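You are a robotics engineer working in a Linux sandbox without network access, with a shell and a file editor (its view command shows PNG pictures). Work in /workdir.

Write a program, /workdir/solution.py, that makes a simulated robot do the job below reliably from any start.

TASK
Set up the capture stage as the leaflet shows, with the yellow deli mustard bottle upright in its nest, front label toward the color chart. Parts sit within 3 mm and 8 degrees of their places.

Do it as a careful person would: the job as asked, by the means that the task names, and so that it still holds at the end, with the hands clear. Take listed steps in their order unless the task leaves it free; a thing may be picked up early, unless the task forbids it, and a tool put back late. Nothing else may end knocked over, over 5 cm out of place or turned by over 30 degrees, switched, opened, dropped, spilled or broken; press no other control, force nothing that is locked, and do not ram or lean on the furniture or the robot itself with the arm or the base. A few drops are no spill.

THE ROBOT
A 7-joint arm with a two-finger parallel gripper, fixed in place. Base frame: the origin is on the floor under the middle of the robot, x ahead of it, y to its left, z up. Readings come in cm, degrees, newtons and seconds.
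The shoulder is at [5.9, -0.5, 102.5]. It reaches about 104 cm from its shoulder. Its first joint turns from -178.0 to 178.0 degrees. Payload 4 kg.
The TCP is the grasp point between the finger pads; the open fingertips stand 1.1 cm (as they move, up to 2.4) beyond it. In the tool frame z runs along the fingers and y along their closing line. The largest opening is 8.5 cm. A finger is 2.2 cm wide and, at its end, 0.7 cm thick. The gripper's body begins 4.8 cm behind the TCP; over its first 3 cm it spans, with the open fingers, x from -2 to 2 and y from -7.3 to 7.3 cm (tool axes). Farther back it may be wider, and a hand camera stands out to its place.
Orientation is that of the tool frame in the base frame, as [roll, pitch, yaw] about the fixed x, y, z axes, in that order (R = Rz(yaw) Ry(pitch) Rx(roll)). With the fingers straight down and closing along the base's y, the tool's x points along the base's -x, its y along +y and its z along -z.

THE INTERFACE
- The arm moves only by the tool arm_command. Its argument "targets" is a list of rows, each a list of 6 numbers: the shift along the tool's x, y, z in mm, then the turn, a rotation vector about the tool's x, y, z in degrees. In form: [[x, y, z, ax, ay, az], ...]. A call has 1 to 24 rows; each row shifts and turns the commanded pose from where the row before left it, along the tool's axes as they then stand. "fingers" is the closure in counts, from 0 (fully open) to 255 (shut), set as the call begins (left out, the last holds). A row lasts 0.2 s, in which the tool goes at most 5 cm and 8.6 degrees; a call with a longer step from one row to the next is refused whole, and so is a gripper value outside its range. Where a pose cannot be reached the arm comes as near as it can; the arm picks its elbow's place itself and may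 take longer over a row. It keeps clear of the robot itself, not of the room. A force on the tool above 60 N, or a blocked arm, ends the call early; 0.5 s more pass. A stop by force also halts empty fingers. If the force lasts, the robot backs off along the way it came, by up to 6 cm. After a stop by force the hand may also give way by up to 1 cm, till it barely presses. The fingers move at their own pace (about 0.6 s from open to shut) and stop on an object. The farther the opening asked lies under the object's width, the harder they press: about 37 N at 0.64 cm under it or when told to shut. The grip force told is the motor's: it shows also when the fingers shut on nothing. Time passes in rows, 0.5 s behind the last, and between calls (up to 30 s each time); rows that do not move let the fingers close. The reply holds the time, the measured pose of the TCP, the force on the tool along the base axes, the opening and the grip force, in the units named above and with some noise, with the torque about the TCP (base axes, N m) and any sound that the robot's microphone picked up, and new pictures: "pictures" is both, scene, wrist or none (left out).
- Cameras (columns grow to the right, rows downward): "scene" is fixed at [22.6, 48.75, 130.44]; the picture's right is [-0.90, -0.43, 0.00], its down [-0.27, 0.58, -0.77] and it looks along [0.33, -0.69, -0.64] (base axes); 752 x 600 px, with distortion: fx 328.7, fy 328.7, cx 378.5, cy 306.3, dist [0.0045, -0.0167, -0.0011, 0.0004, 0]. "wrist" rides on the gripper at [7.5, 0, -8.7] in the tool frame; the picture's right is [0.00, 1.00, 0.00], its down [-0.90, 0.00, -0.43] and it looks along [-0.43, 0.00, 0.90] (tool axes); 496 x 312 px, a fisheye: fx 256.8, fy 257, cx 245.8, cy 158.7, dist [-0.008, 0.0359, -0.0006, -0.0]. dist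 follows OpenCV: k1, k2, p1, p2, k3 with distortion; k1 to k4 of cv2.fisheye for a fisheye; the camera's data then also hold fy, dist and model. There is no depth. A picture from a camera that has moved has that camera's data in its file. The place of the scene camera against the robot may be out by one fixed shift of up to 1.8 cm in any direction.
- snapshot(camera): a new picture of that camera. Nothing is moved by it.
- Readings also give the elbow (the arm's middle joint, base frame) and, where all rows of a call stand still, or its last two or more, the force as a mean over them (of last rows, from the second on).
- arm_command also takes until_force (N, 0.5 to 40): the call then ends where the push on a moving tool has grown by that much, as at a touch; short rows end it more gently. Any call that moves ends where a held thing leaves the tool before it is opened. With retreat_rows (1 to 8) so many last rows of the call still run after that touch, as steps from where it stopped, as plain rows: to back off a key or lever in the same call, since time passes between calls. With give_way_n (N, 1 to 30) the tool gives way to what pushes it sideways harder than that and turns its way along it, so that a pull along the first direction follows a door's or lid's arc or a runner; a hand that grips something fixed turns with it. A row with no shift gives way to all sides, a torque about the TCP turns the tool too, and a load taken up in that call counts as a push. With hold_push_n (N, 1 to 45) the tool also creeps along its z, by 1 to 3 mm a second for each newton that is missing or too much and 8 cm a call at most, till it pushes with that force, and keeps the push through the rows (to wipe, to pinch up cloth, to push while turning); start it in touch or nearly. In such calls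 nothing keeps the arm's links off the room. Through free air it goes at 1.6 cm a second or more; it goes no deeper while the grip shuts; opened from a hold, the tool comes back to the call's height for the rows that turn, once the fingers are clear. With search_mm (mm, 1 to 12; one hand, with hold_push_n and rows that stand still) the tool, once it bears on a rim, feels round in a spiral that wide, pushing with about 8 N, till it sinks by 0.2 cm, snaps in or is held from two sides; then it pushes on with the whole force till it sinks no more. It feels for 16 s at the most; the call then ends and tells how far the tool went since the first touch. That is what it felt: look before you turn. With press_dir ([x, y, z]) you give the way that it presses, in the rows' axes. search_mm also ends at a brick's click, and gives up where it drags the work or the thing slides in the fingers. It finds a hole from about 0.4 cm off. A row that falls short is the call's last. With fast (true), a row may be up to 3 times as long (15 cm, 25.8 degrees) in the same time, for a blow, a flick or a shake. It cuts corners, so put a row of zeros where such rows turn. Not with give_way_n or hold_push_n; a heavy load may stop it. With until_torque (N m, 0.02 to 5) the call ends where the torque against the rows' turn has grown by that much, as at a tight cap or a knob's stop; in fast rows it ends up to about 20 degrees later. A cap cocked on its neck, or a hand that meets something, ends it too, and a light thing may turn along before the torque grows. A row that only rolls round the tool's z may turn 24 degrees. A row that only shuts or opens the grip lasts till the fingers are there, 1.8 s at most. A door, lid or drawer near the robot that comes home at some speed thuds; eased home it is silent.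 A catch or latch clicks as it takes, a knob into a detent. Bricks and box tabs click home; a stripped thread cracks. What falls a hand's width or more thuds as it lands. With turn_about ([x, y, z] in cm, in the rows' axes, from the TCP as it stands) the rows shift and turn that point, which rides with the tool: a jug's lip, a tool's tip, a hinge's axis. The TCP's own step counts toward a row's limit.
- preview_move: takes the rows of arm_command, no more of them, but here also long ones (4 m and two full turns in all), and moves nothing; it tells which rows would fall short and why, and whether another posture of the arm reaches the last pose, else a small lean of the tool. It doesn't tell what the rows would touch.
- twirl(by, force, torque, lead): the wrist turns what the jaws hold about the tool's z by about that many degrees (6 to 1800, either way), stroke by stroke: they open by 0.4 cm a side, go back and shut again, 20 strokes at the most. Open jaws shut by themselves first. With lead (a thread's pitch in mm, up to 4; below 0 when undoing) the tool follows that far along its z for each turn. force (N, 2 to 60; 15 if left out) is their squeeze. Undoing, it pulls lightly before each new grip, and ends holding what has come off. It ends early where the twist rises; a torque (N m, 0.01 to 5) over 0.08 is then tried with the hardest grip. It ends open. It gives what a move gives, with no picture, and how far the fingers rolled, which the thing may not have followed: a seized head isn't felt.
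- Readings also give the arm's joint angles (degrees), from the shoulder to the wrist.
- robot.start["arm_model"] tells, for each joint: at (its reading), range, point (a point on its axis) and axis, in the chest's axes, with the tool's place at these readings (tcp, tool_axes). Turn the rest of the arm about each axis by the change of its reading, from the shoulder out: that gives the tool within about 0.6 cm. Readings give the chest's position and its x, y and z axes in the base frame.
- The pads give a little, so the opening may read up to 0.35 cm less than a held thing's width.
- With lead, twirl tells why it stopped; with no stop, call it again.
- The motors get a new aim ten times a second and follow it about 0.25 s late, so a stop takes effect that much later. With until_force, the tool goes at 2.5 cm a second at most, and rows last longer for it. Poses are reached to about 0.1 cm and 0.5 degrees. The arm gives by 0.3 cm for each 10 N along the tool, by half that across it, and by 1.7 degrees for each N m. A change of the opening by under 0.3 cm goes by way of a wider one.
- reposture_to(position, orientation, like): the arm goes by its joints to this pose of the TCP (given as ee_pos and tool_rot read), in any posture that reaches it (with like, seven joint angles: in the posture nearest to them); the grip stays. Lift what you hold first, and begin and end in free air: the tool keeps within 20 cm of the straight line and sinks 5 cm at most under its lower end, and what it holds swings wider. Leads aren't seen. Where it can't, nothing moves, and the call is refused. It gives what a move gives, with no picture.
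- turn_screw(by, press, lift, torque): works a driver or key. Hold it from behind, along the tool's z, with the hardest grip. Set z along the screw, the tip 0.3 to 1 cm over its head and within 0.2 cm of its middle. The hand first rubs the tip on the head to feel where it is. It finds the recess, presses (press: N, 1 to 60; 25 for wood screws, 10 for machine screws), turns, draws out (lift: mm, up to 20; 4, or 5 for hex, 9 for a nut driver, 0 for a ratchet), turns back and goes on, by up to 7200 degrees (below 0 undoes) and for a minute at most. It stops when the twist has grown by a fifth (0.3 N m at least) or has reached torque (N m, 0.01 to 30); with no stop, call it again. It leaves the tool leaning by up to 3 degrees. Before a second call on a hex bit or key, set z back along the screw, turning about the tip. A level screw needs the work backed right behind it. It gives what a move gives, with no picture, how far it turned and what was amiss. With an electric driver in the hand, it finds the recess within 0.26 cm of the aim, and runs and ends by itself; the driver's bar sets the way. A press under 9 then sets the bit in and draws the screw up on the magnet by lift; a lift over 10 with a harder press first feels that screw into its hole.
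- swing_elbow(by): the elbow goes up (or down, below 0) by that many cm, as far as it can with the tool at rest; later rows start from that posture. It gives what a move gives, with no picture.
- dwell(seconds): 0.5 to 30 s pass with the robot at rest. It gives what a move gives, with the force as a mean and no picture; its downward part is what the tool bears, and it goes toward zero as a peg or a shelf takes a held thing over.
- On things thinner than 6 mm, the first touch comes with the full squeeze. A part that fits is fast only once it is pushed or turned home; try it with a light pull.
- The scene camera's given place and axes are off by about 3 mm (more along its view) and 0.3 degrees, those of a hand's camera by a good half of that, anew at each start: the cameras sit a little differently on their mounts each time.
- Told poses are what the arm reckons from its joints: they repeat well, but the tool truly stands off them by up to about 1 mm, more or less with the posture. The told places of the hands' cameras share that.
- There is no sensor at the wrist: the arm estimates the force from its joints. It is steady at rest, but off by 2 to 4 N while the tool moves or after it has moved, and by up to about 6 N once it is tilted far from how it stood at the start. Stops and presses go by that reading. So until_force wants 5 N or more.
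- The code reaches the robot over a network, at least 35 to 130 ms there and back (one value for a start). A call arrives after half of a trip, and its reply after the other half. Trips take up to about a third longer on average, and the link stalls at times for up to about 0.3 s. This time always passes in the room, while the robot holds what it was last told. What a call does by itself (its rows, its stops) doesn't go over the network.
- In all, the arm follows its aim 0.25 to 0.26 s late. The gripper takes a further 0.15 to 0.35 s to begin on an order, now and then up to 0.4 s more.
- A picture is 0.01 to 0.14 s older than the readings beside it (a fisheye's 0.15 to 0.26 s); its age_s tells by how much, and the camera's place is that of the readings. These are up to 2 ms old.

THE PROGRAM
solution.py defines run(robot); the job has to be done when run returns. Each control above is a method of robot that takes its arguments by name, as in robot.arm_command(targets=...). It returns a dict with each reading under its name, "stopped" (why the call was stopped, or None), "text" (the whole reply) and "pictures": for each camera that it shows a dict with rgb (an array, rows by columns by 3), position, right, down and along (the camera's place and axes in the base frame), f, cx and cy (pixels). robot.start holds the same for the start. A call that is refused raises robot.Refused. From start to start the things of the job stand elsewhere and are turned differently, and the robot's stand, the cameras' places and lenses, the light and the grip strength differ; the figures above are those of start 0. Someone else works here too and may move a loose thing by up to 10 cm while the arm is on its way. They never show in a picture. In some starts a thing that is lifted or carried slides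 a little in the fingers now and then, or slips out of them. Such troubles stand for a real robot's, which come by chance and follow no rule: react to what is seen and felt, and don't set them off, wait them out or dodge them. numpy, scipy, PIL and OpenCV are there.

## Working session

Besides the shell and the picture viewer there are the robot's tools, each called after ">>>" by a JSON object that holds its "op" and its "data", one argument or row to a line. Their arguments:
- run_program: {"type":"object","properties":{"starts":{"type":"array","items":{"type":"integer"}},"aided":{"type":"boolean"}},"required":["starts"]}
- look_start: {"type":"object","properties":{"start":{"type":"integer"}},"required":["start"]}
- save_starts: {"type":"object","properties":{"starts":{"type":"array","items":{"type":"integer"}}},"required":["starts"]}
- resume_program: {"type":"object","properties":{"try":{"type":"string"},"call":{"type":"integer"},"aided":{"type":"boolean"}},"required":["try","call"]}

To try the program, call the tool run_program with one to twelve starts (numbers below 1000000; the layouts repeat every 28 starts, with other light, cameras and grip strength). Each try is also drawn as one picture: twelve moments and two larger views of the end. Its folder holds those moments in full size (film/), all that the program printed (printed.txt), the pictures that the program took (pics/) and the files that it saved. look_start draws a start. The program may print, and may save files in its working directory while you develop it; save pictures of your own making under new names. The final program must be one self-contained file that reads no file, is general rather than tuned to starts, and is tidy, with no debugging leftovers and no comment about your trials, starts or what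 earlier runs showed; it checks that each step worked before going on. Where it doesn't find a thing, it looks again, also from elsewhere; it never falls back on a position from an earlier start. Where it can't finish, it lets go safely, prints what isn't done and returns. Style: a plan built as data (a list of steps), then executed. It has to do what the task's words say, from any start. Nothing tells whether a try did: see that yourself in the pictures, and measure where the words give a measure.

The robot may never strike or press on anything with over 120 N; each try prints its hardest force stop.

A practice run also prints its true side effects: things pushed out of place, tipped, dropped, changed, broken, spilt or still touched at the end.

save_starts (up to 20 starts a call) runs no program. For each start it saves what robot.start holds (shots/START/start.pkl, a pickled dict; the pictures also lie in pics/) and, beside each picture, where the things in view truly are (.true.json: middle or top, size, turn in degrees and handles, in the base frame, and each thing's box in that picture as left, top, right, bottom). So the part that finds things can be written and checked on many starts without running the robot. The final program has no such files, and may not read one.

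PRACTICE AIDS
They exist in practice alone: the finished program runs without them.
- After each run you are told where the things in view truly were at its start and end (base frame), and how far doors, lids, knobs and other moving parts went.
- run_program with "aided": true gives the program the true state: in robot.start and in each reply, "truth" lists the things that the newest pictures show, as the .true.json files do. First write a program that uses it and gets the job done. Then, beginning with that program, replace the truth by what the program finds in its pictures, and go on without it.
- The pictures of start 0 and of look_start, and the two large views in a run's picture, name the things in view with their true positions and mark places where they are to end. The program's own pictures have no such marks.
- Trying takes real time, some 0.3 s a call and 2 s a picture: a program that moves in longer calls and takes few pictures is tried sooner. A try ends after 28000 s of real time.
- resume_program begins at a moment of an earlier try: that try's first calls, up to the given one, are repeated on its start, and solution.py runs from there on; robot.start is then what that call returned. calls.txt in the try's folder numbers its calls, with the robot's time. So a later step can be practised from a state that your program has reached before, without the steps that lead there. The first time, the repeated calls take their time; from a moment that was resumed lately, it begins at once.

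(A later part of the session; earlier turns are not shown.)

```bash
cd /workdir && ls && cat build.sh && wc -l src/*.py tmp/dev.py
```

```text
__pycache__
build.sh
ex1.py
lib0.py
lib1.py
pics
runs
shots
solution.py
src
start0
tmp
#!/bin/bash
cd /workdir; cat src/*.py > solution.py; [ "$1" = dev ] && cat tmp/dev.py >> solution.py; [ -n "$2" ] && echo "$2" >> solution.py; python3 -m py_compile solution.py
  156 src/a_geometry.py
  205 src/b_things.py
  421 src/c_vision.py
  256 src/d_planning.py
   96 src/e_arm.py
  580 src/f_job.py
   96 tmp/dev.py
 1810 total
```

```bash
cd /workdir && cat src/a_geometry.py src/b_things.py
```

```text
"""Sets up the capture stage as its leaflet shows. Lengths are in cm; a pose is a 4 x 4 matrix."""
import collections
import functools
import itertools
from dataclasses import dataclass, field, replace

import cv2
import numpy as np
from scipy import ndimage
from scipy.sparse import coo_matrix
from scipy.sparse.csgraph import dijkstra
from scipy.spatial import ConvexHull, KDTree
from scipy.spatial.transform import Rotation

RIGHT, BACK, UP = np.eye(3)


# ---------------------------------------------------------------- geometry

def shift(x=0.0, y=0.0, z=0.0):
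    pose = np.eye(4)
    pose[:3, 3] = x, y, z
    return pose


def turn(x=0.0, y=0.0, z=0.0):
    """The pose of a rotation vector in degrees."""
    pose = np.eye(4)
    pose[:3, :3] = cv2.Rodrigues(np.radians([x, y, z], dtype=float))[0]
    return pose


def inverse(pose):
    back = np.eye(4)
    back[:3, :3] = pose[:3, :3].T
    back[:3, 3] = -pose[:3, 3] @ pose[:3, :3]
    return back


def place(pose, points):
    return np.asarray(points) @ pose[:3, :3].T + pose[:3, 3]


def unit(vectors):
    return vectors / (np.linalg.norm(vectors, axis=-1, keepdims=True) + 1e-12)


def turn_of(pose):
    """The rotation vector of a pose, in degrees."""
    return Rotation.from_matrix(pose[:3, :3]).as_rotvec(degrees=True)


def angle_between(a, b):
    return np.degrees(np.arccos(np.clip(unit(a) @ unit(b), -1, 1)))


def swing_to(a, b):
    """The least turn that brings the direction a to b."""
    return turn(*unit(np.cross(a, b)) * angle_between(a, b))


def about(point, rotation):
    """The rotation, made about this point."""
    return shift(*point) @ rotation @ shift(*-np.asarray(point))


def heading(vector):
    return np.degrees(np.arctan2(vector[1], vector[0]))


def is_tipped(pose):
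    return bool(pose[2, 2] < 0.94)


def wrap(degrees):
    return (degrees + 180) % 360 - 180


class Solid:
    """A convex piece of a thing. Of a smooth piece only the thing's outline shows in a picture."""

    def __init__(self, points, colour=None, smooth=False):
        hull = ConvexHull(points)
        self.colour, self.smooth = colour, smooth
        self.corners = hull.points[hull.vertices]
        self.triangles, self.normals = hull.points[hull.simplices], hull.equations[:, :3]
        _, first, face = np.unique(hull.equations.round(5) + 0.0, axis=0, return_index=True, return_inverse=True)
        self.planes, face = hull.equations[first], face.ravel()
        edges = [(np.delete(hull.simplices[i], k), (face[i], face[j]))
                 for i, beside in enumerate(hull.neighbors) for k, j in enumerate(beside) if face[i] < face[j]]
        self.edge_ends = hull.points[np.array([ends for ends, _ in edges])]
        self.edge_faces = np.array([faces for _, faces in edges])
        self.creased = np.prod(self.planes[self.edge_faces, :3], axis=1).sum(axis=1) < 0.75
        self.middle = (self.corners.min(axis=0) + self.corners.max(axis=0)) / 2
        self.radius = np.linalg.norm(self.corners - self.middle, axis=1).max()

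    def distance(self, points):
        """No more than the true distance of each point; below zero inside."""
        return (points @ self.planes[:, :3].T + self.planes[:, 3]).max(axis=-1)

    def blocks(self, eye, points, reach=1.0, grown=0.0):
        """Which of the rays from the eye meet the piece within `reach` times the way to their point."""
        rays = points - eye
        hit = np.linalg.norm(np.cross(unit(rays), self.middle - eye), axis=1) < self.radius + 2 * grown
        if hit.any():
            slope = rays[hit] @ self.planes[:, :3].T
            slope[abs(slope) < 1e-9] = 1e-9
            when = (grown - self.planes[:, 3] - self.planes[:, :3] @ eye) / slope
            enters = np.where(slope < 0, when, 0).max(axis=1)
            hit[hit] = enters < np.minimum(np.where(slope > 0, when, np.inf).min(axis=1), reach)
        return hit

    def edges(self, eye, spacing):
        """Points on the edges that face the eye, with their directions and whether they bound the piece."""
        facing = (self.planes[:, :3] @ eye + self.planes[:, 3] > 0)[self.edge_faces]
        bounding = facing[:, 0] != facing[:, 1]
        shown = bounding if self.smooth else bounding | (facing[:, 0] & self.creased)
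        start, end = self.edge_ends[shown].transpose(1, 0, 2)
        length = np.linalg.norm(end - start, axis=1)
        ends_at = np.cumsum(length)
        along = np.arange(spacing / 2, ends_at[-1] if len(length) else 0, spacing)
        edge = np.searchsorted(ends_at, along)
        direction = unit(end - start)[edge]
        return end[edge] - direction * (ends_at[edge] - along)[:, None], direction, bounding[shown][edge]

    def surface(self, spacing):
        """Points spread over the faces, with their normals."""
        a, b, c = self.triangles.transpose(1, 0, 2)
        area = np.cumsum(np.linalg.norm(np.cross(b - a, c - a), axis=1) / 2)
        count = max(4, int(area[-1] / spacing ** 2))
        k = np.arange(count) + 0.5
        face = np.searchsorted(area, k * area[-1] / count)
        u, v = (k * 0.7548777 % 1)[:, None], (k * 0.5698403 % 1)[:, None]
        u, v = np.where(u + v > 1, 1 - u, u), np.where(u + v > 1, 1 - v, v)
        return a[face] + u * (b - a)[face] + v * (c - a)[face], self.normals[face]


def box(xs, ys, zs, **look):
    return Solid(list(itertools.product(xs, ys, zs)), **look)


def ring(a, b, z, power=2.0, sides=24):
    """A level superellipse with the half axes a and b."""
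    angle = (np.arange(sides) + 0.5) * 2 * np.pi / sides
    c, s = np.cos(angle), np.sin(angle)
    scale = (abs(c) ** power + abs(s) ** power) ** (-1 / power)
    return np.c_[a * scale * c, b * scale * s, np.full(sides, z)]


def lathe(profile, at=(0, 0), **look):
    return Solid(np.vstack([ring(r, r, z) for r, z in profile]) + [*at, 0], **look)


def ball(radius, height, **look):
    angles = np.radians(np.arange(7.5, 180, 15))
    return lathe(zip(radius * np.sin(angles), height + radius * np.cos(angles)), smooth=True, **look)


# ---------------------------------------------------------------- the things, each with its origin under its middle

TABLE = 74.0
PLATE = 1.4
CUBE_COLOURS = "red", "green", "blue", "orange"
QUARTERS = 0, 90, 180, 270
ANY_WAY = tuple(range(0, 360, 15))
OTHER_FACES = (90, 0, 0), (-90, 0, 0), (0, 90, 0), (0, -90, 0), (0, 180, 0)


@dataclass
class Hold:
    """A way to grip a part: the point of the pads that lies `bite` behind their tips meets its axis at `height`."""
    width: float
    height: float
    bite: float
    floor: float                                   # the pads stay above this height on the upright part
    headings: tuple                                # of the hand's x about the part's axis
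    sides: tuple = (0,)                            # shifts of the pads along the part
    cost: float = 0.0


@dataclass(eq=False)
class Thing:
    """A thing's shape and look, and its pose once it is found."""
    name: str
    solids: list
    symmetry: int = 1                              # equal turns about its axis; 0 when it is round
    prints: list = field(default_factory=list)     # (colour, points, normal): what tells its sides apart
    paints: list = field(default_factory=list)     # the same, for colours that are not those of a whole solid
    lines: np.ndarray = None                       # rows of point, direction, normal and kind: bright 1, dark -1, border 0
    holds: list = field(default_factory=list)
    flips: tuple = ()                              # turns about its middle that only its prints tell apart
    tips: tuple = ()                               # turns from upright to the other ways in which it can lie
    deck: float = 0.0                              # the height of its top, if other things may stand on it
    pose: np.ndarray = None
    lead: float = 0.0                              # how surely its prints have told which way it faces

    def __post_init__(self):
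        self.corners = np.vstack([solid.corners for solid in self.solids])
        self.middle = (self.corners.min(axis=0) + self.corners.max(axis=0)) / 2
        self.radius = np.linalg.norm(self.corners - self.middle, axis=1).max()
        centred = (turn(*tip) @ shift(*-self.middle) for tip in self.tips)
        self.lies = [shift(z=-place(pose, self.corners)[:, 2].min()) @ pose for pose in centred]

    def blocks(self, pose, eye, points, reach=1.0, grown=0.0):
        back = inverse(pose)
        eye, points = place(back, eye), place(back, points)
        hit = np.linalg.norm(np.cross(unit(points - eye), self.middle - eye), axis=1) < self.radius + 2 * grown
        if hit.any():
            hit[hit] = np.any([solid.blocks(eye, points[hit], reach, grown) for solid in self.solids], axis=0)
        return hit

    def distance(self, pose, points):
        points = place(inverse(pose), points)
        return np.min([solid.distance(points) for solid in self.solids], axis=0)


def twins(part, pose):
    """The poses in which the part looks the same."""
    return [pose @ turn(z=angle) for angle in (range(0, 360, 360 // part.symmetry) if part.symmetry else ANY_WAY)]


def patch(xs, ys, zs, count=5):
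    """A grid of points within a flat rectangle."""
    return np.array(list(itertools.product(*(np.unique(np.linspace(*span, count)) for span in (xs, ys, zs)))))


def strokes(points, direction, normal, kind):
    return np.hstack([points, np.tile([*direction, *normal, kind], (len(points), 1))])


def square(half, zs, at=(0, 0), **look):
    return box((at[0] - half, at[0] + half), (at[1] - half, at[1] + half), zs, **look)


def make_stage():
    solids = [square(10, (0, PLATE), colour="black"), square(0.9, (PLATE, PLATE + 1.2), (0, -0.5))]
    prints = [("light", patch((-0.3, 0.3), (-9.1, -8.7), (PLATE, PLATE), 2), UP),
              ("light", patch((-2.2, 2.2), (-8.25, -8.25), (PLATE + 1, PLATE + 1)), UP),
              ("light", patch((-2.2, 2.2), (-7.35, -7.35), (PLATE + 1, PLATE + 1)), UP)]
    for side in (-1, 1):
        solids += [square(0.5, (PLATE, PLATE + 1.1), (7.8 * side, y)) for y in (2.0, -7.8)]
        solids += [lathe([(0.4, PLATE), (0.4, PLATE + 1.7)], (7.8 * side, 8.0), smooth=True),
                   box((-2.6, 2.6), (-7.8 + 0.26 * side, -7.8 + 0.66 * side), (PLATE, PLATE + 1)),
                   box((3.28 * side, 3.67 * side), (-8.45, -7.15), (PLATE, PLATE + 1))]
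        prints.append(("light", patch((7.6 * side, 8 * side), (1.8, 2.2), (PLATE + 1.1, PLATE + 1.1), 2), UP))
    across, along = np.meshgrid(2.45 * np.arange(-3, 4), 2.45 * (np.arange(-3, 3)[:, None] + [0.25, 0.5, 0.75]))
    points = np.c_[across.ravel(), along.ravel(), np.full(across.size, PLATE)]
    lines = np.vstack([strokes(points, BACK, UP, 1), strokes(points[:, [1, 0, 2]], RIGHT, UP, 1)])
    return Thing("stage", solids, prints=prints, lines=lines, flips=((0, 0, 90), (0, 0, 180), (0, 0, -90)), deck=PLATE)


def make_riser():
    def block(*levels):
        return Solid(np.vstack([patch((-half, half), (-half, half), (z, z), 2) for half, z in levels]), colour="metal")
    solids = [block((2.28, 0.05), (2.28, 2.9), (2.18, 3)), block((0.9, 3), (0.9, 3.98), (0.73, 4.15))]
    return Thing("riser", solids, 4, holds=[Hold(4.6, 1.6, 1.0, 0.4, QUARTERS)], tips=OTHER_FACES)


def make_nest():
    solids = [box((-5.25, 5.25), (-2.58, 2.58), (0, 1.6), colour="white")]
    rim = np.array([(3.45, 2.79), (4.45, 2.08), (5.08, 0.9), (5.08, -0.9), (4.45, -2.08), (3.45, -2.79)])
    for end, k in itertools.product((-1, 1), range(len(rim) - 1)):
        outer = rim[k:k + 2] * end
        levels = (outer, 1.6), (outer, 3.1), (outer * [0.924, 0.9], 1.6), (outer * [0.924, 0.9], 2.4)
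        solids.append(Solid([(*point, z) for points, z in levels for point in points], colour="white", smooth=True))
    return Thing("nest", solids, 2, holds=[Hold(5.2, 0.9, 0.7, 0.2, (0, 180))], tips=OTHER_FACES)


def make_ball(name, colour):
    solids = [ball(1.9, 7.95, colour=colour), lathe([(0.97, 0), (0.97, 2.9)], colour="black", smooth=True),
              lathe([(0.37, 2.9), (0.37, 6.1)], smooth=True)]
    return Thing(name, solids, 0, holds=[Hold(3.8, 7.95, 1.5, 0, ANY_WAY)], tips=((0, 83.3, 0),))


def make_cube(colour):
    holds = [Hold(3.0, 1.6, 1.0, 0.35, QUARTERS, (0, -0.6, 0.6, -1.2, 1.2)),
             Hold(3.0, 2.2, 0.6, 1.2, QUARTERS, (0, -0.6, 0.6, -1.2, 1.2), cost=1.5),
             Hold(4.2, 1.7, 1.0, 0.5, (45, 135, 225, 315), (0, -0.3, 0.3), cost=2)]
    socket = ring(0.55, 0.55, 0, 8, 12)
    prints = [(f"smooth {colour}", socket + 3 * UP, UP), (f"patterned {colour}", socket, -UP)]
    for side in map(lambda angle: turn(z=angle), QUARTERS):
        prints.append((f"not {colour}", place(side, patch((1.5, 1.5), (-0.5, 0.5), (1.1, 2.1), 3)), side[:3, 0]))
    return Thing(f"{colour} cube", [square(1.475, (0.025, 2.975), colour=colour)], 4, prints, holds=holds,
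                 flips=OTHER_FACES, tips=OTHER_FACES)


def make_bottle():
    def body(*levels):
        return Solid(np.vstack([ring(a, b, z, 2.6, 32) for a, b, z in levels]), colour="yellow", smooth=True)
    waist = 4.15, 2.52, 6.2
    solids = [body((4.04, 2.3, 0), (4.53, 2.75, 0.5), (4.61, 2.8, 1.8), (4.47, 2.72, 3.5), waist),
              body(waist, (4.57, 2.75, 10.3), (4.41, 2.64, 12), (3.96, 2.4, 13.2), (2.95, 1.92, 14.3), (1.9, 1.62, 14.9)),
              lathe([(1.85, 15.1), (1.9, 16.2)], colour="yellow", smooth=True),
              lathe([(1.22, 16.2), (1.24, 16.7), (0.45, 18.6)], colour="yellow", smooth=True)]
    prints = [("not yellow", patch((-1.6, 1.6), (-2.6, -2.6), (6.4, 9.8)), -BACK),
              ("yellow", patch((-1.6, 1.6), (2.6, 2.6), (6.4, 9.8)), BACK)]
    return Thing("bottle", solids, prints=prints, holds=[Hold(3.66, 15.65, 0.7, 14.85, ANY_WAY)],
                 flips=((0, 0, 180),), tips=OTHER_FACES[:2])


def make_chart():
    def face(xs, zs):
        return np.array(list(itertools.product(xs, [-0.2], zs)))
    columns, rows = 1.45 * np.arange(-1.5, 2), 3.0 + 1.2 * np.arange(-1, 2)
    xs, zs = np.add.outer(columns, [-0.45, -0.15, 0.15, 0.45]).ravel(), np.add.outer(rows, [-0.3, 0, 0.3]).ravel()
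    lines = np.vstack([strokes(face((-1.45, 0, 1.45), zs), UP, -BACK, -1), strokes(face(xs, (2.4, 3.6)), RIGHT, -BACK, -1),
                       strokes(face((-2.82, 2.82), zs[3:]), UP, -BACK, 0), strokes(face(xs[:12], [1.26]), RIGHT, -BACK, 0)])
    paints = [("colourful", np.vstack([face(xs[1::2], zs[3:6]), face(xs[[5, 6, 13, 14]], zs[6:])]), -BACK),
              ("grey", face(xs[:12:2], zs[:3]), -BACK),
              ("blank", patch((-2.6, 2.6), (0.2, 0.2), (0.9, 4.1), 6), BACK)]
    return Thing("chart", [box((-3.16, 3.16), (-0.2, 0.2), (0.03, 4.97), colour="ink")], prints=paints, paints=paints, lines=lines,
                 holds=[Hold(6.4, 3.4, 1.3, 1.6, (90, 270), (0, -0.5, 0.5)),
                        *(Hold(6.4, height, 1.0, 0.3, (90, 270), cost=2) for height in (1.3, 2.2))],
                 flips=((0, 0, 180), (0, 180, 0), (180, 0, 0)), tips=OTHER_FACES)


def make_rest():
    return Thing("parts rest", [box((-11, 11), (-3.5, 3.5), (0, 0.9), colour="wood")], 2, deck=0.9)


def make_board():
    return Thing("marker board", [box((-11, 11), (-8, 8), (0, 0.4), colour="plain")], 2, deck=0.4)


def make_leaflet():
    def prism(outline, **look):
        return Solid([(x, y, z) for x in (-21, 21) for y, z in outline], smooth=True, **look)
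    return Thing("leaflet", [prism([(0, 0), (3.06, 6), (18, 6), (19.3, 0)], colour="plain"),
                             prism([(3.06, 6), (13.5, 26.5), (18, 6)])])


@functools.lru_cache
def make_hand(opening, with_camera=True):
    """The gripper and the wrist behind it, in the tool frame."""
    inward, drop = (8.5 - opening) / 2, finger_drop(opening)
    solids = [box((-3, 3), (-3.75, 3.75), (-10, -7.5)), box((-1.5, 1.5), (-2, 2), (-7.5, -4.9)),
              lathe([(3.8, -9.9), (4.6, -17), (4.6, -26)]), lathe([(4.6, -26), (7, -29), (7, -36)]),
              box((-5.4, -3.2), (-1.7, 1.7), (-12, -8.3)),
              box((3.5, 7.3), (-4.5, 4.5), (-16.5, -13.5))]
    if with_camera:
        solids.append(Solid([*place(LENS, patch((-1.4, 1.4), (-1.4, 1.4), (-2.6, 0.1), 2)), (3.7, 0, -12.5)]))
    for side in (-1, 1):
        def link(half, outline):
            return Solid([(x, side * y, z) for x in (-half, half) for y, z in outline])
        pad, joint = opening / 2, (6.82 - inward, drop - 4.0)
        solids += [link(1.1, [(pad, drop + 1.1), (pad + 0.75, drop + 1.1), (pad + 1.3, drop + 0.45),
                              (pad + 1.3, drop - 2.64), (pad, drop - 2.64)]),
                   link(1.95, [(0.8, -7.4), (1.8, -8.2), (pad + 1.35, drop - 3.6), (pad + 1.2, drop - 2.8),
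                               (pad + 0.3, drop - 2.8)]),
                   link(1.4, [(pad + 1.3, drop - 1.8), (joint[0] + 0.45, joint[1] + 0.5), (joint[0] + 0.65, joint[1] - 0.2),
                              (6.85 - 0.2 * inward, 0.5 * inward - 9), (3, -9), (pad + 0.8, drop - 3.3)])]
    return Thing("hand", solids)


def finger_drop(opening):
    """How far the fingers advance as they close."""
    return np.sqrt(5.75 ** 2 - (opening / 2 - 0.55) ** 2) - 4.4


DOWN = turn(x=180)
LENS = shift(7.53, 0, -8.65) @ turn(y=-25.5) @ turn(z=90)
```

```bash
cd /workdir && cat src/c_vision.py
```

```text
# ---------------------------------------------------------------- seeing

# log(red / green) and log(blue / green) against the table top, and how widely they scatter
TINTS = [("table", 0, 0, 0.04), ("plain", 0.11, -0.13, 0.04), ("wood", 0.31, -0.5, 0.06),
         ("yellow", 0.22, -0.9, 0.15), ("yellow", 0.3, -1.45, 0.2), ("orange", 0.55, -0.55, 0.11), ("orange", 0.7, -1.1, 0.18),
         ("red", 0.85, -0.16, 0.17), ("red", 1.4, -0.2, 0.25), ("green", -0.42, -0.48, 0.14), ("green", -0.9, -0.8, 0.25),
         ("blue", -0.22, 0.32, 0.1), ("blue", -0.6, 0.55, 0.2)]
WORK_AREA = (28, 104), (-52, 82)
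CELL = 0.5
PROP = 0.8                                         # a part this near to another thing may rest on it
FREE = np.array([1.5, 1.5, 1.5, 20, 20, 20])       # the play of a pose that nothing is known of, in cm and degrees


def cells_of(area):
    return np.stack(np.meshgrid(*(np.arange(*span, CELL) for span in area), [0], indexing="ij"), -1)[:, :, 0]


CELLS = cells_of(WORK_AREA)


def cell_of(points):
    index = ((points[:, :2] - CELLS[0, 0, :2]) / CELL).round().astype(int)
    return tuple(np.clip(index, 0, np.array(CELLS.shape[:2]) - 1).T)


def sample(image, pixels):
    pixels = np.asarray(pixels, np.float32)
    flat = pixels.reshape(-1, 2)
    rows = np.pad(flat, ((0, 1024 - len(flat) % 1024), (0, 0))).reshape(-1, 1024, 2)
    values = cv2.remap(image, rows, None, cv2.INTER_LINEAR, borderMode=cv2.BORDER_REPLICATE)
    return values.reshape(-1, *image.shape[2:])[:len(flat)].reshape(*pixels.shape[:-1], *image.shape[2:])


def ramp(values, start, end):
    return np.clip((values - start) / (end - start), 0, 1)


class View:
    """A picture of the wrist camera. `covers` are the (thing, pose) pairs that ride with the camera and hide the room."""

    def __init__(self, picture, mount, covers, table_colour=None):
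        self.lens, self.covers = picture, covers
        u, _, v = np.linalg.svd(np.array([picture["right"], picture["down"], picture["along"]]).T)
        self.told = shift(*picture["position"])
        self.told[:3, :3] = u @ v
        self.pose = self.told @ mount
        rgb = cv2.GaussianBlur(picture["rgb"].astype(np.float32), (0, 0), 0.6)
        logs = np.log(rgb + 8)
        self.table_colour = self.find_table_colour(logs) if table_colour is None else table_colour
        red, green, blue = rgb.transpose(2, 0, 1) / np.exp(self.table_colour.mean())
        self.shades = np.dstack([(red + green + blue) / 3, 1.5 * (red - green), 1.5 * blue - 0.75 * (red + green)])
        self.colours = self.sort_colours(logs - self.table_colour, ramp(rgb[..., 0], 235, 250))

    @property
    def eye(self):
        return self.pose[:3, 3]

    def pixels(self, points):
        x, y, z = np.moveaxis((points - self.eye) @ self.pose[:3, :3], -1, 0)
        off_axis = np.hypot(x, y) + 1e-9
        angle = np.minimum(np.arctan2(off_axis, z), 1.5)
        scale = angle * np.polyval([*self.lens["dist"][3::-1], 1], angle ** 2) / off_axis
        return np.stack([self.lens["f"] * scale * x + self.lens["cx"], self.lens["fy"] * scale * y + self.lens["cy"]], -1)

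    def frames(self, pixels):
        return np.all((pixels > 3) & (pixels < np.array(self.lens["rgb"].shape[1::-1]) - 4), axis=-1)

    def sees(self, points, others=(), but=None):
        seen = self.frames(self.pixels(points))
        for thing, pose in [*self.covers, *((thing, thing.pose) for thing in others)]:
            if thing is not but and seen.any():
                grown = 0.15 if thing.name == "hand" else -0.03
                seen[seen] = ~thing.blocks(pose, self.eye, points[seen], 1.0, grown)
        return seen

    def find_table_colour(self, logs):
        """The table top is the bluest wide surface."""
        points = patch((40, 90), (-30, 60), (TABLE, TABLE), 60)
        colours = sample(logs, self.pixels(points[self.sees(points)]))
        colours = colours[colours[:, 1] > np.percentile(colours[:, 1], 80) - 0.7]
        blueness = colours[:, 2] - colours[:, 0]
        return np.median(colours[abs(blueness - np.percentile(blueness, 80)) < 0.05], axis=0)

    @staticmethod
    def sort_colours(logs, clipped):
        """For each colour, a picture of how much each pixel belongs to it. Where red is clipped, it may be redder."""
        light, redness, blueness = logs.mean(axis=2), logs[..., 0] - logs[..., 1], logs[..., 2] - logs[..., 1]
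        colours = collections.defaultdict(float)
        for redness in redness, redness + clipped * 0.3 * ramp(redness, 0.11, 0.21):
            odds = collections.defaultdict(float)
            for name, a, b, width in TINTS:
                odds[name] += np.exp(-np.hypot(redness - a, blueness - b) / width) / width ** 2
            total = sum(odds.values())
            colours.update({name: np.maximum(colours[name], value / total) for name, value in odds.items()})
        plain, table, lit = colours["plain"], colours["table"], ramp(light, -0.8, -0.5)
        busy = ramp(cv2.GaussianBlur(abs(light - cv2.GaussianBlur(light, (0, 0), 1.5)), (0, 0), 1.2), 0.02, 0.05)
        colours.update(black=(plain + table) * (1 - lit), metal=plain * ramp(light, -1.0, -0.6), shiny=busy,
                       matt=plain * ramp(light, -1.2, -0.7) * (1 - busy), white=plain * ramp(light, -0.7, -0.1),
                       colourful=1 - plain - table, grey=plain + table * (1 - lit),
                       ink=1 - (table + colours["wood"]) * lit, blank=(1 - lit) * (1 - busy),
                       light=ramp(light, -0.9, -0.2))
        for name in *CUBE_COLOURS, "yellow":
            own = colours[name]
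            colours.update({f"smooth {name}": own * (1 - busy), f"patterned {name}": own * busy, f"not {name}": 1 - own})
        return colours

    def marks(self, thing, pose, reach, others):
        """Seeks the thing's edges and lines within `reach` pixels.

        Gives their points, how many pixels each moves per cm, how far off it was found and how clearly."""
        eye = place(inverse(pose), self.eye)
        points, directions = outline(thing, eye, 3 * np.linalg.norm(eye - thing.middle) / self.lens["f"])
        kinds = np.zeros(len(points))
        if thing.lines is not None:
            at, along, normals, kind = np.hsplit(thing.lines, [3, 6, 9])
            shown = ((unit(eye - at) * normals).sum(axis=1) > 0.25) & ~thing.blocks(np.eye(4), eye, at + 0.02 * normals)
            points, directions, kinds = np.r_[points, at[shown]], np.r_[directions, along[shown]], np.r_[kinds, kind[shown, 0]]
        points, directions = place(pose, points), directions @ pose[:3, :3].T
        seen = self.sees(points, others, thing)
        points, directions, kinds = points[seen], directions[seen], kinds[seen, None]
        pixels = self.pixels(points)
        moves = np.stack([self.pixels(points + step) - pixels for step in 0.01 * np.eye(3)], axis=-1) / 0.01
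        along = unit(np.einsum("nij,nj->ni", moves, directions))
        across = along[:, ::-1] * [1, -1]
        offsets = np.arange(-reach - 2.5, reach + 2.6, 0.5)
        cuts = pixels[:, None] + offsets[:, None] * across[:, None]
        profile = np.mean([sample(self.shades, cuts + side * along[:, None]) for side in (-1.2, 0, 1.2)], axis=0)
        ridge = profile[:, 4:-4, 0] - (profile[:, :-8, 0] + profile[:, 8:, 0]) / 2
        response = np.where(kinds, kinds * ridge, np.linalg.norm(profile[:, 5:-3] - profile[:, 3:-5], axis=2))
        before, here, after, offsets = response[:, :-2], response[:, 1:-1], response[:, 2:], offsets[5:-5]
        clarity = np.where((here >= before) & (here >= after) & (here > 0.015), here / (abs(here) + 0.06), 0)
        best = np.arange(len(points)), (clarity * np.exp(-(offsets / reach) ** 2)).argmax(axis=1)
        found = offsets + 0.25 * np.clip((before - after) / np.minimum(before - 2 * here + after, -1e-9), -1, 1)
        return points, np.einsum("ni,nij->nj", across, moves), found[best], clarity[best] * np.where(kinds[:, 0] > 0, 4, 1)

    def shows(self, thing, pose, colour, points, normals, others):
        """How much each of the thing's points that is in sight has this colour."""
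        eye = place(inverse(pose), self.eye)
        faces_eye = (unit(eye - points) * normals).sum(axis=1) > 0.4
        points = (points + 0.03 * normals)[faces_eye & keeps_colour(colour, normals @ pose[2, :3])]
        points = place(pose, points[~thing.blocks(np.eye(4), eye, points, 0.98)])
        return sample(self.colours[colour], self.pixels(points[self.sees(points, others, thing)]))


def outline(thing, eye, spacing):
    """Points and directions of the thing's edges that show from the eye, in the thing's frame."""
    found = []
    for solid in thing.solids:
        points, directions, _ = solid.edges(eye, spacing)
        outward = unit(np.cross(directions, points - eye))
        outward *= np.sign(((points - solid.middle) * outward).sum(axis=1, keepdims=True))
        shown = np.ones(len(points), bool)
        for other in thing.solids:
            if other is solid:
                continue
            if solid.smooth and other.smooth:
                shown &= ~other.blocks(eye, points + 0.02 * outward, np.inf)
            else:
                shown &= ~other.blocks(eye, points, 0.999, -0.005)
        found.append(np.hstack([points, directions])[shown])
    return np.hsplit(np.vstack(found), 2)


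@functools.lru_cache
def skin(thing):
    """Points and normals on the thing's surface, by colour."""
    found = {}
    for solid in thing.solids:
        if solid.colour:
            found.setdefault(solid.colour, []).append(np.hstack(solid.surface(min(solid.radius / 4, thing.radius / 6))))
    for colour, points, normal in thing.paints:
        found.setdefault(colour, []).append(np.hstack([points, np.tile(normal, (len(points), 1))]))
    return {colour: np.hsplit(np.vstack(parts), 2) for colour, parts in found.items()}


def keeps_colour(colour, rise):
    """Metal faces mirror the table unless their normals rise."""
    return (rise > 0.5) | (colour != "metal")


def sensitivity(frame, points, gradients):
    """Pixels per cm and per degree as the points are moved along and turned about the frame's axes."""
    return np.hstack([gradients @ frame[:3, :3], np.radians(np.cross(points - frame[:3, 3], gradients) @ frame[:3, :3])])


def solve(rows, offsets, weights, spread, so_far, tolerance):
    """A least squares step that heeds outliers little and keeps the sum of the steps near its `spread`."""
    prior, step = 1 / np.maximum(spread, 1e-4) ** 2, np.zeros(len(spread))
    for _ in range(8):
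        heed = weights / (1 + ((offsets - rows @ step) / tolerance) ** 2)
        step = np.linalg.solve(rows.T @ (rows * heed[:, None]) + np.diag(prior), rows.T @ (heed * offsets) - prior * so_far)
    return step


def fit(thing, pose, views, others, spread, frame=None, reaches=(6, 4, 2.5, 1.5)):
    """Moves the pose till the thing's edges lie on those in the pictures; `spread` is its play in the frame's axes."""
    frame = shift(*place(pose, thing.middle)) if frame is None else frame
    first, moved = pose, np.zeros(6)
    for reach in reaches:
        points, gradients, offsets, weights = map(np.concatenate, zip(*(view.marks(thing, pose, reach, others) for view in views)))
        weights = weights * 30 * len(views) / (weights.sum() + 30 * len(views))    # neighbouring points err alike
        moved += solve(sensitivity(frame @ shift(*moved[:3]), points, gradients), offsets, weights, spread, moved, reach / 3)
        pose = frame @ shift(*moved[:3]) @ turn(*moved[3:]) @ inverse(frame) @ first
    return pose


def calibrate(stage, views, others):
    """Fits the stage's pose and the camera's seat on its mount together; gives that seat."""
    spread = np.array([2, 2, 0.01, 0, 0, 10, 0.2, 0.2, 0.2, 0.2, 0.2, 0.2])
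    first, moved = stage.pose, np.zeros(12)
    for reach in (5, 4, 2.5, 1.5, 1.5):
        rows, offsets, weights = [], [], []
        for view in views:
            points, gradients, offset, weight = view.marks(stage, stage.pose, reach, others)
            rows.append(np.hstack([sensitivity(stage.pose, points, gradients), -sensitivity(view.pose, points, gradients)]))
            offsets.append(offset)
            weights.append(weight)
        moved += solve(np.vstack(rows), np.concatenate(offsets), np.concatenate(weights), spread, moved, reach / 4)
        stage.pose, mount = first @ shift(*moved[:3]) @ turn(*moved[3:6]), shift(*moved[6:9]) @ turn(*moved[9:])
        for view in views:
            view.pose = view.told @ mount
    return mount


def edge_votes(thing, pose, view, others):
    """The points of the thing's edges at this pose and, from 0 to 1, how well the view shows each."""
    points, _, offsets, weights = view.marks(thing, pose, 2.5, others)
    single = np.ones(len(points), bool)
    single[KDTree(view.pixels(points)).query_pairs(1.5, output_type="ndarray")[:, 1]] = False
    return points[single], (np.minimum(2 * weights, 1) * ramp(abs(offsets), 2, 0.7))[single]


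def colour_vote(thing, pose, views, others):
    """From 0 to 1, how well the pictures show the worst of the thing's colours. Mere ink counts only for lack of others."""
    shown = {colour: np.concatenate([view.shows(thing, pose, colour, *surface, others) for view in views])
             for colour, surface in skin(thing).items()}
    means = {colour: values.mean() for colour, values in shown.items() if len(values) > 3}
    ink = means.pop("ink", 0)
    return np.sqrt(max(min(means.values(), default=0.5 * ink), 0))


def showing_through(thing, pose, views, others):
    """From 0 to 1, how well the pictures show the stage's grid where the thing would hide it."""
    hidden = [0.0] * 3
    for other, view in itertools.product(others, views):
        if other.deck and other.lines is not None and other.distance(other.pose, place(pose, thing.middle)) < thing.radius:
            points, votes = edge_votes(other, other.pose, view, others)
            hidden += list(votes[thing.blocks(pose, view.eye, points, 1.0, -0.1)])
    return np.mean(hidden)


def likeness(thing, pose, views, others):
    """From 0 to 1, how well the pictures show the thing's edges and colours at this pose."""
    votes = np.concatenate([edge_votes(thing, pose, view, others)[1] for view in views])
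    like = votes.sum() / (len(votes) + 3) * colour_vote(thing, pose, views, others)
    if like and "blank" in skin(thing):
        like *= ramp(showing_through(thing, pose, views, others), 0.75, 0.45)
    return like


def facing(thing, pose, views, others, head_start):
    """Of the turns that look alike in outline, the one that fits the thing's prints best, and its lead over the next.

    In doubt it is the one nearest to how the thing was before, or else the most upright."""
    def agreement(pose):
        shown = np.concatenate([view.shows(thing, pose, colour, points, normal, others)
                                for view in views for colour, points, normal in thing.prints])
        return shown.sum() / (len(shown) + 5)
    poses = [pose, *(pose @ about(thing.middle, turn(*flip)) for flip in thing.flips)]
    scores = np.array([agreement(pose) for pose in poses])
    scores[0] += head_start
    before = np.diag([0, 0, 2]) if thing.pose is None else thing.pose[:3, :3]
    best = (scores + [0.02 * np.sum(pose[:3, :3] * before) for pose in poses]).argmax()
    return poses[best], max(scores[best] - np.delete(scores, best).max(), 0)


def gap_to_others(thing, pose, others):
    """How near the thing at this pose comes to another; below zero where it reaches into one or lies under one."""
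    points = place(pose, np.vstack([thing.middle, *(points for points, _ in skin(thing).values())]))
    return min((other.distance(other.pose, np.r_[points, points + 0.6 * UP]).min() for other in others), default=np.inf)


def nearest_lie(thing, pose):
    """The way of lying squarely that is nearest to the pose, and the angle between the two."""
    lie = max([np.eye(4), *thing.lies], key=lambda lie: lie[2, :3] @ pose[2, :3])
    return lie, angle_between(lie[2, :3], pose[2, :3])


def is_possible(thing, pose, others):
    """Whether a part can be at this pose: not within anything, and leaning only if it has something to lean on."""
    apart, sunk = gap_to_others(thing, pose, others), TABLE - place(pose, thing.corners)[:, 2].min()
    return apart > -0.45 and sunk < 0.55 and (apart < PROP or nearest_lie(thing, pose)[1] < 3)


class Survey:
    """What some views show over the table, or over an area of a table surveyed before, as level layers of cells."""

    def __init__(self, views, table=None, area=WORK_AREA):
        self.views, self.layers = views, {}
        self.cells = cells_of(area)
        self.clear = [self.clear_pixels(view) for view in views]
        self.bare = self.layer("table", TABLE) > 0.6
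        if table:
            self.table_top = table.table_top[cell_of(self.cells.reshape(-1, 3))].reshape(self.bare.shape)
        else:
            wide = np.argwhere(ndimage.binary_opening(self.bare, np.ones((7, 7))))[:, ::-1].astype(np.int32)
            top = cv2.fillConvexPoly(np.zeros(self.bare.shape, np.uint8), cv2.convexHull(wide), 1)
            self.table_top = cv2.erode(top, np.ones((5, 5)))

    @staticmethod
    def clear_pixels(view):
        """A mask of the pixels that the hand does not cover."""
        clear = np.pad(np.ones(np.array(view.shades.shape[:2]) - 2, np.uint8), 1)
        for thing, pose in view.covers:
            for solid in thing.solids:
                pixels = view.pixels(place(pose, solid.corners))
                if view.frames(pixels).any():
                    cv2.fillConvexPoly(clear, cv2.convexHull(pixels.round().astype(np.int32)), 0)
        return cv2.erode(clear, np.ones((7, 7))).astype(np.float32)

    def layer(self, colour, height):
        """How much of the colour the views show at each cell at this height."""
        if height not in self.layers:
            pixels = [view.pixels(self.cells + height * UP).astype(np.float32) for view in self.views]
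            self.layers[height] = [(at, sample(clear, at)) for at, clear in zip(pixels, self.clear)]
        if (colour, height) not in self.layers:
            shown = sum(sample(view.colours[colour], at) * clear for view, (at, clear) in zip(self.views, self.layers[height]))
            self.layers[colour, height] = shown / (sum(clear for _, clear in self.layers[height]) + 0.2)
        return self.layers[colour, height]

    def candidates(self, thing, lie, count, others, yaws=None):
        """The likeliest poses of the thing in this lie: its colours where it is, and not just beside it."""
        probes = []
        for colour, (points, normals) in skin(thing).items():
            normals = normals @ lie[:3, :3].T
            inside = place(lie, points)[(normals[:, 2] > -0.3) & keeps_colour(colour, normals[:, 2])]
            beside = (place(lie, points) + min(0.7 * thing.radius, 1.3) * unit(normals * [1, 1, 0]))[abs(normals[:, 2]) < 0.6]
            beside = beside[thing.distance(lie, beside) > 0.6]
            for group, sign in (inside, 1), (beside, -0.8):
                group = group[::len(group) // 50 + 1]
                probes += [(colour, point, sign / len(group)) for point in group]
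        if yaws is None:
            upright = lie[2, 2] > 0.99
            span = 360 if thing.paints or not upright else {0: 1, 1: 180}.get(thing.symmetry) or 360 / thing.symmetry
            yaws = np.arange(0, span, min(15, 70 / thing.radius))
        level = max(1, round(thing.radius / 6))
        margin = int(thing.radius / CELL * 2) + 6
        keys = [(colour, TABLE + level * round((point[2] - TABLE) / level)) for colour, point, _ in probes]
        padded = {key: np.pad(self.layer(*key), margin, mode="edge") for key in set(keys)}
        rows, columns = self.cells.shape[:2]
        scores = np.zeros((len(yaws), rows, columns), np.float32)
        for score, yaw in zip(scores, yaws):
            steps = (place(turn(z=yaw), [point for _, point, _ in probes])[:, :2] / CELL).round().astype(int) + margin
            for key, (i, j), (_, _, weight) in zip(keys, steps, probes):
                score += np.float32(weight) * padded[key][i:i + rows, j:j + columns]
        best = scores.max(axis=0) / len({colour for colour, _, _ in probes})
        peaks = np.argwhere((best == ndimage.maximum_filter(best, 7)) & (self.table_top > 0) & (best > 0.05))
        peaks = sorted(map(tuple, peaks), key=lambda peak: -best[peak])
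        finds = ((best[i, j], shift(*self.cells[i, j]) @ turn(z=yaws[scores[:, i, j].argmax()]) @ lie) for i, j in peaks)
        taken = [other for other in others if not (other.deck and thing.holds)]
        free = (find for find in finds if all(other.distance(other.pose, place(find[1], thing.middle)) > 0.5 for other in taken))
        return list(itertools.islice(free, count))

    def best(self, thing, others, yaws=None):
        """The likeness and the pose of the best find of the thing: upright, else lying, else leaning on something."""
        finds = [(0.0, 0.0, None)]

        def note(score, pose):
            like = likeness(thing, pose, self.views, others)
            finds.append((like + score, like * (not thing.holds or is_possible(thing, pose, others)), pose))
            return like

        def found():
            return max(finds, key=lambda find: find[1] and find[0])

        for lie in [np.eye(4), *thing.lies]:
            for score, rough in self.candidates(thing, shift(z=TABLE) @ lie, 6, others, yaws):
                if score + 0.85 < found()[0]:
                    break
                for twist in (0, -25, 25) if thing.radius < 11 and (thing.symmetry or lie[2, 2] < 0.9) else (0,):
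                    pose = about(place(rough, thing.middle), turn(z=twist)) @ rough
                    if not 0.2 < note(score, settle(thing, pose, self.views, others)) < 0.75:
                        break
            if found()[1] > 0.7:
                break
        if thing.holds and len(self.views) > 1 and found()[1] < 0.75:
            for total, like, rough in sorted(finds[1:], key=lambda find: -find[0])[:3]:
                for tilt in (0, 0), (20, 0), (-20, 0), (0, 20), (0, -20):
                    pose = shift(z=0.5) @ about(place(rough, thing.middle), turn(*tilt)) @ rough
                    note(total - like - 0.06, fit(thing, pose, self.views, others, FREE, reaches=(11, 8, 6, 4, 3, 2, 1.5)))
        return found()[1:]


def ground(point, things):
    """The height of what lies under the point."""
    decks = [thing.deck for thing in things
             if thing.deck and thing.solids[0].distance(place(inverse(thing.pose), point) * [1, 1, 0] + 0.1 * UP) < 0]
    return TABLE + max(decks, default=0)


def unrolled(thing, pose):
    """A round thing that is tipped is taken as rolled so that its y is level."""
    return pose @ turn(z=heading(-pose[2])) if not thing.symmetry and pose[2, 2] < 0.9999 else pose


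def settle(thing, pose, views, others):
    """Fits the pose of a thing that rests on something: squarely, if it nearly does, or else as it is seen."""
    pose = unrolled(thing, pose)
    lie, lean = nearest_lie(thing, pose)
    middle, height = place(pose, thing.middle), place(lie, thing.middle)[2]
    if (lean > 3 or middle[2] - height > ground(middle, others) + 0.5) and gap_to_others(thing, pose, others) < PROP:
        return unrolled(thing, fit(thing, pose, views, others, np.array([1, 1, 0.15, 3, 3, 10])))
    pose = about(middle, swing_to(pose[:3, :3] @ lie[2, :3], UP)) @ pose
    spread = np.array([1, 1, 0, 0, 0, 10 if thing.symmetry or lie[2, 2] < 0.9 else 0])
    for reaches in (16, 11, 8) if thing.radius > 20 else (7, 5), (5, 3, 2, 1.5):
        middle = place(pose, thing.middle)
        pose = shift(z=(TABLE if thing.radius > 11 else ground(middle, others)) + height - middle[2]) @ pose
        pose = fit(thing, pose, views, others, spread, reaches=reaches)
    return pose
```

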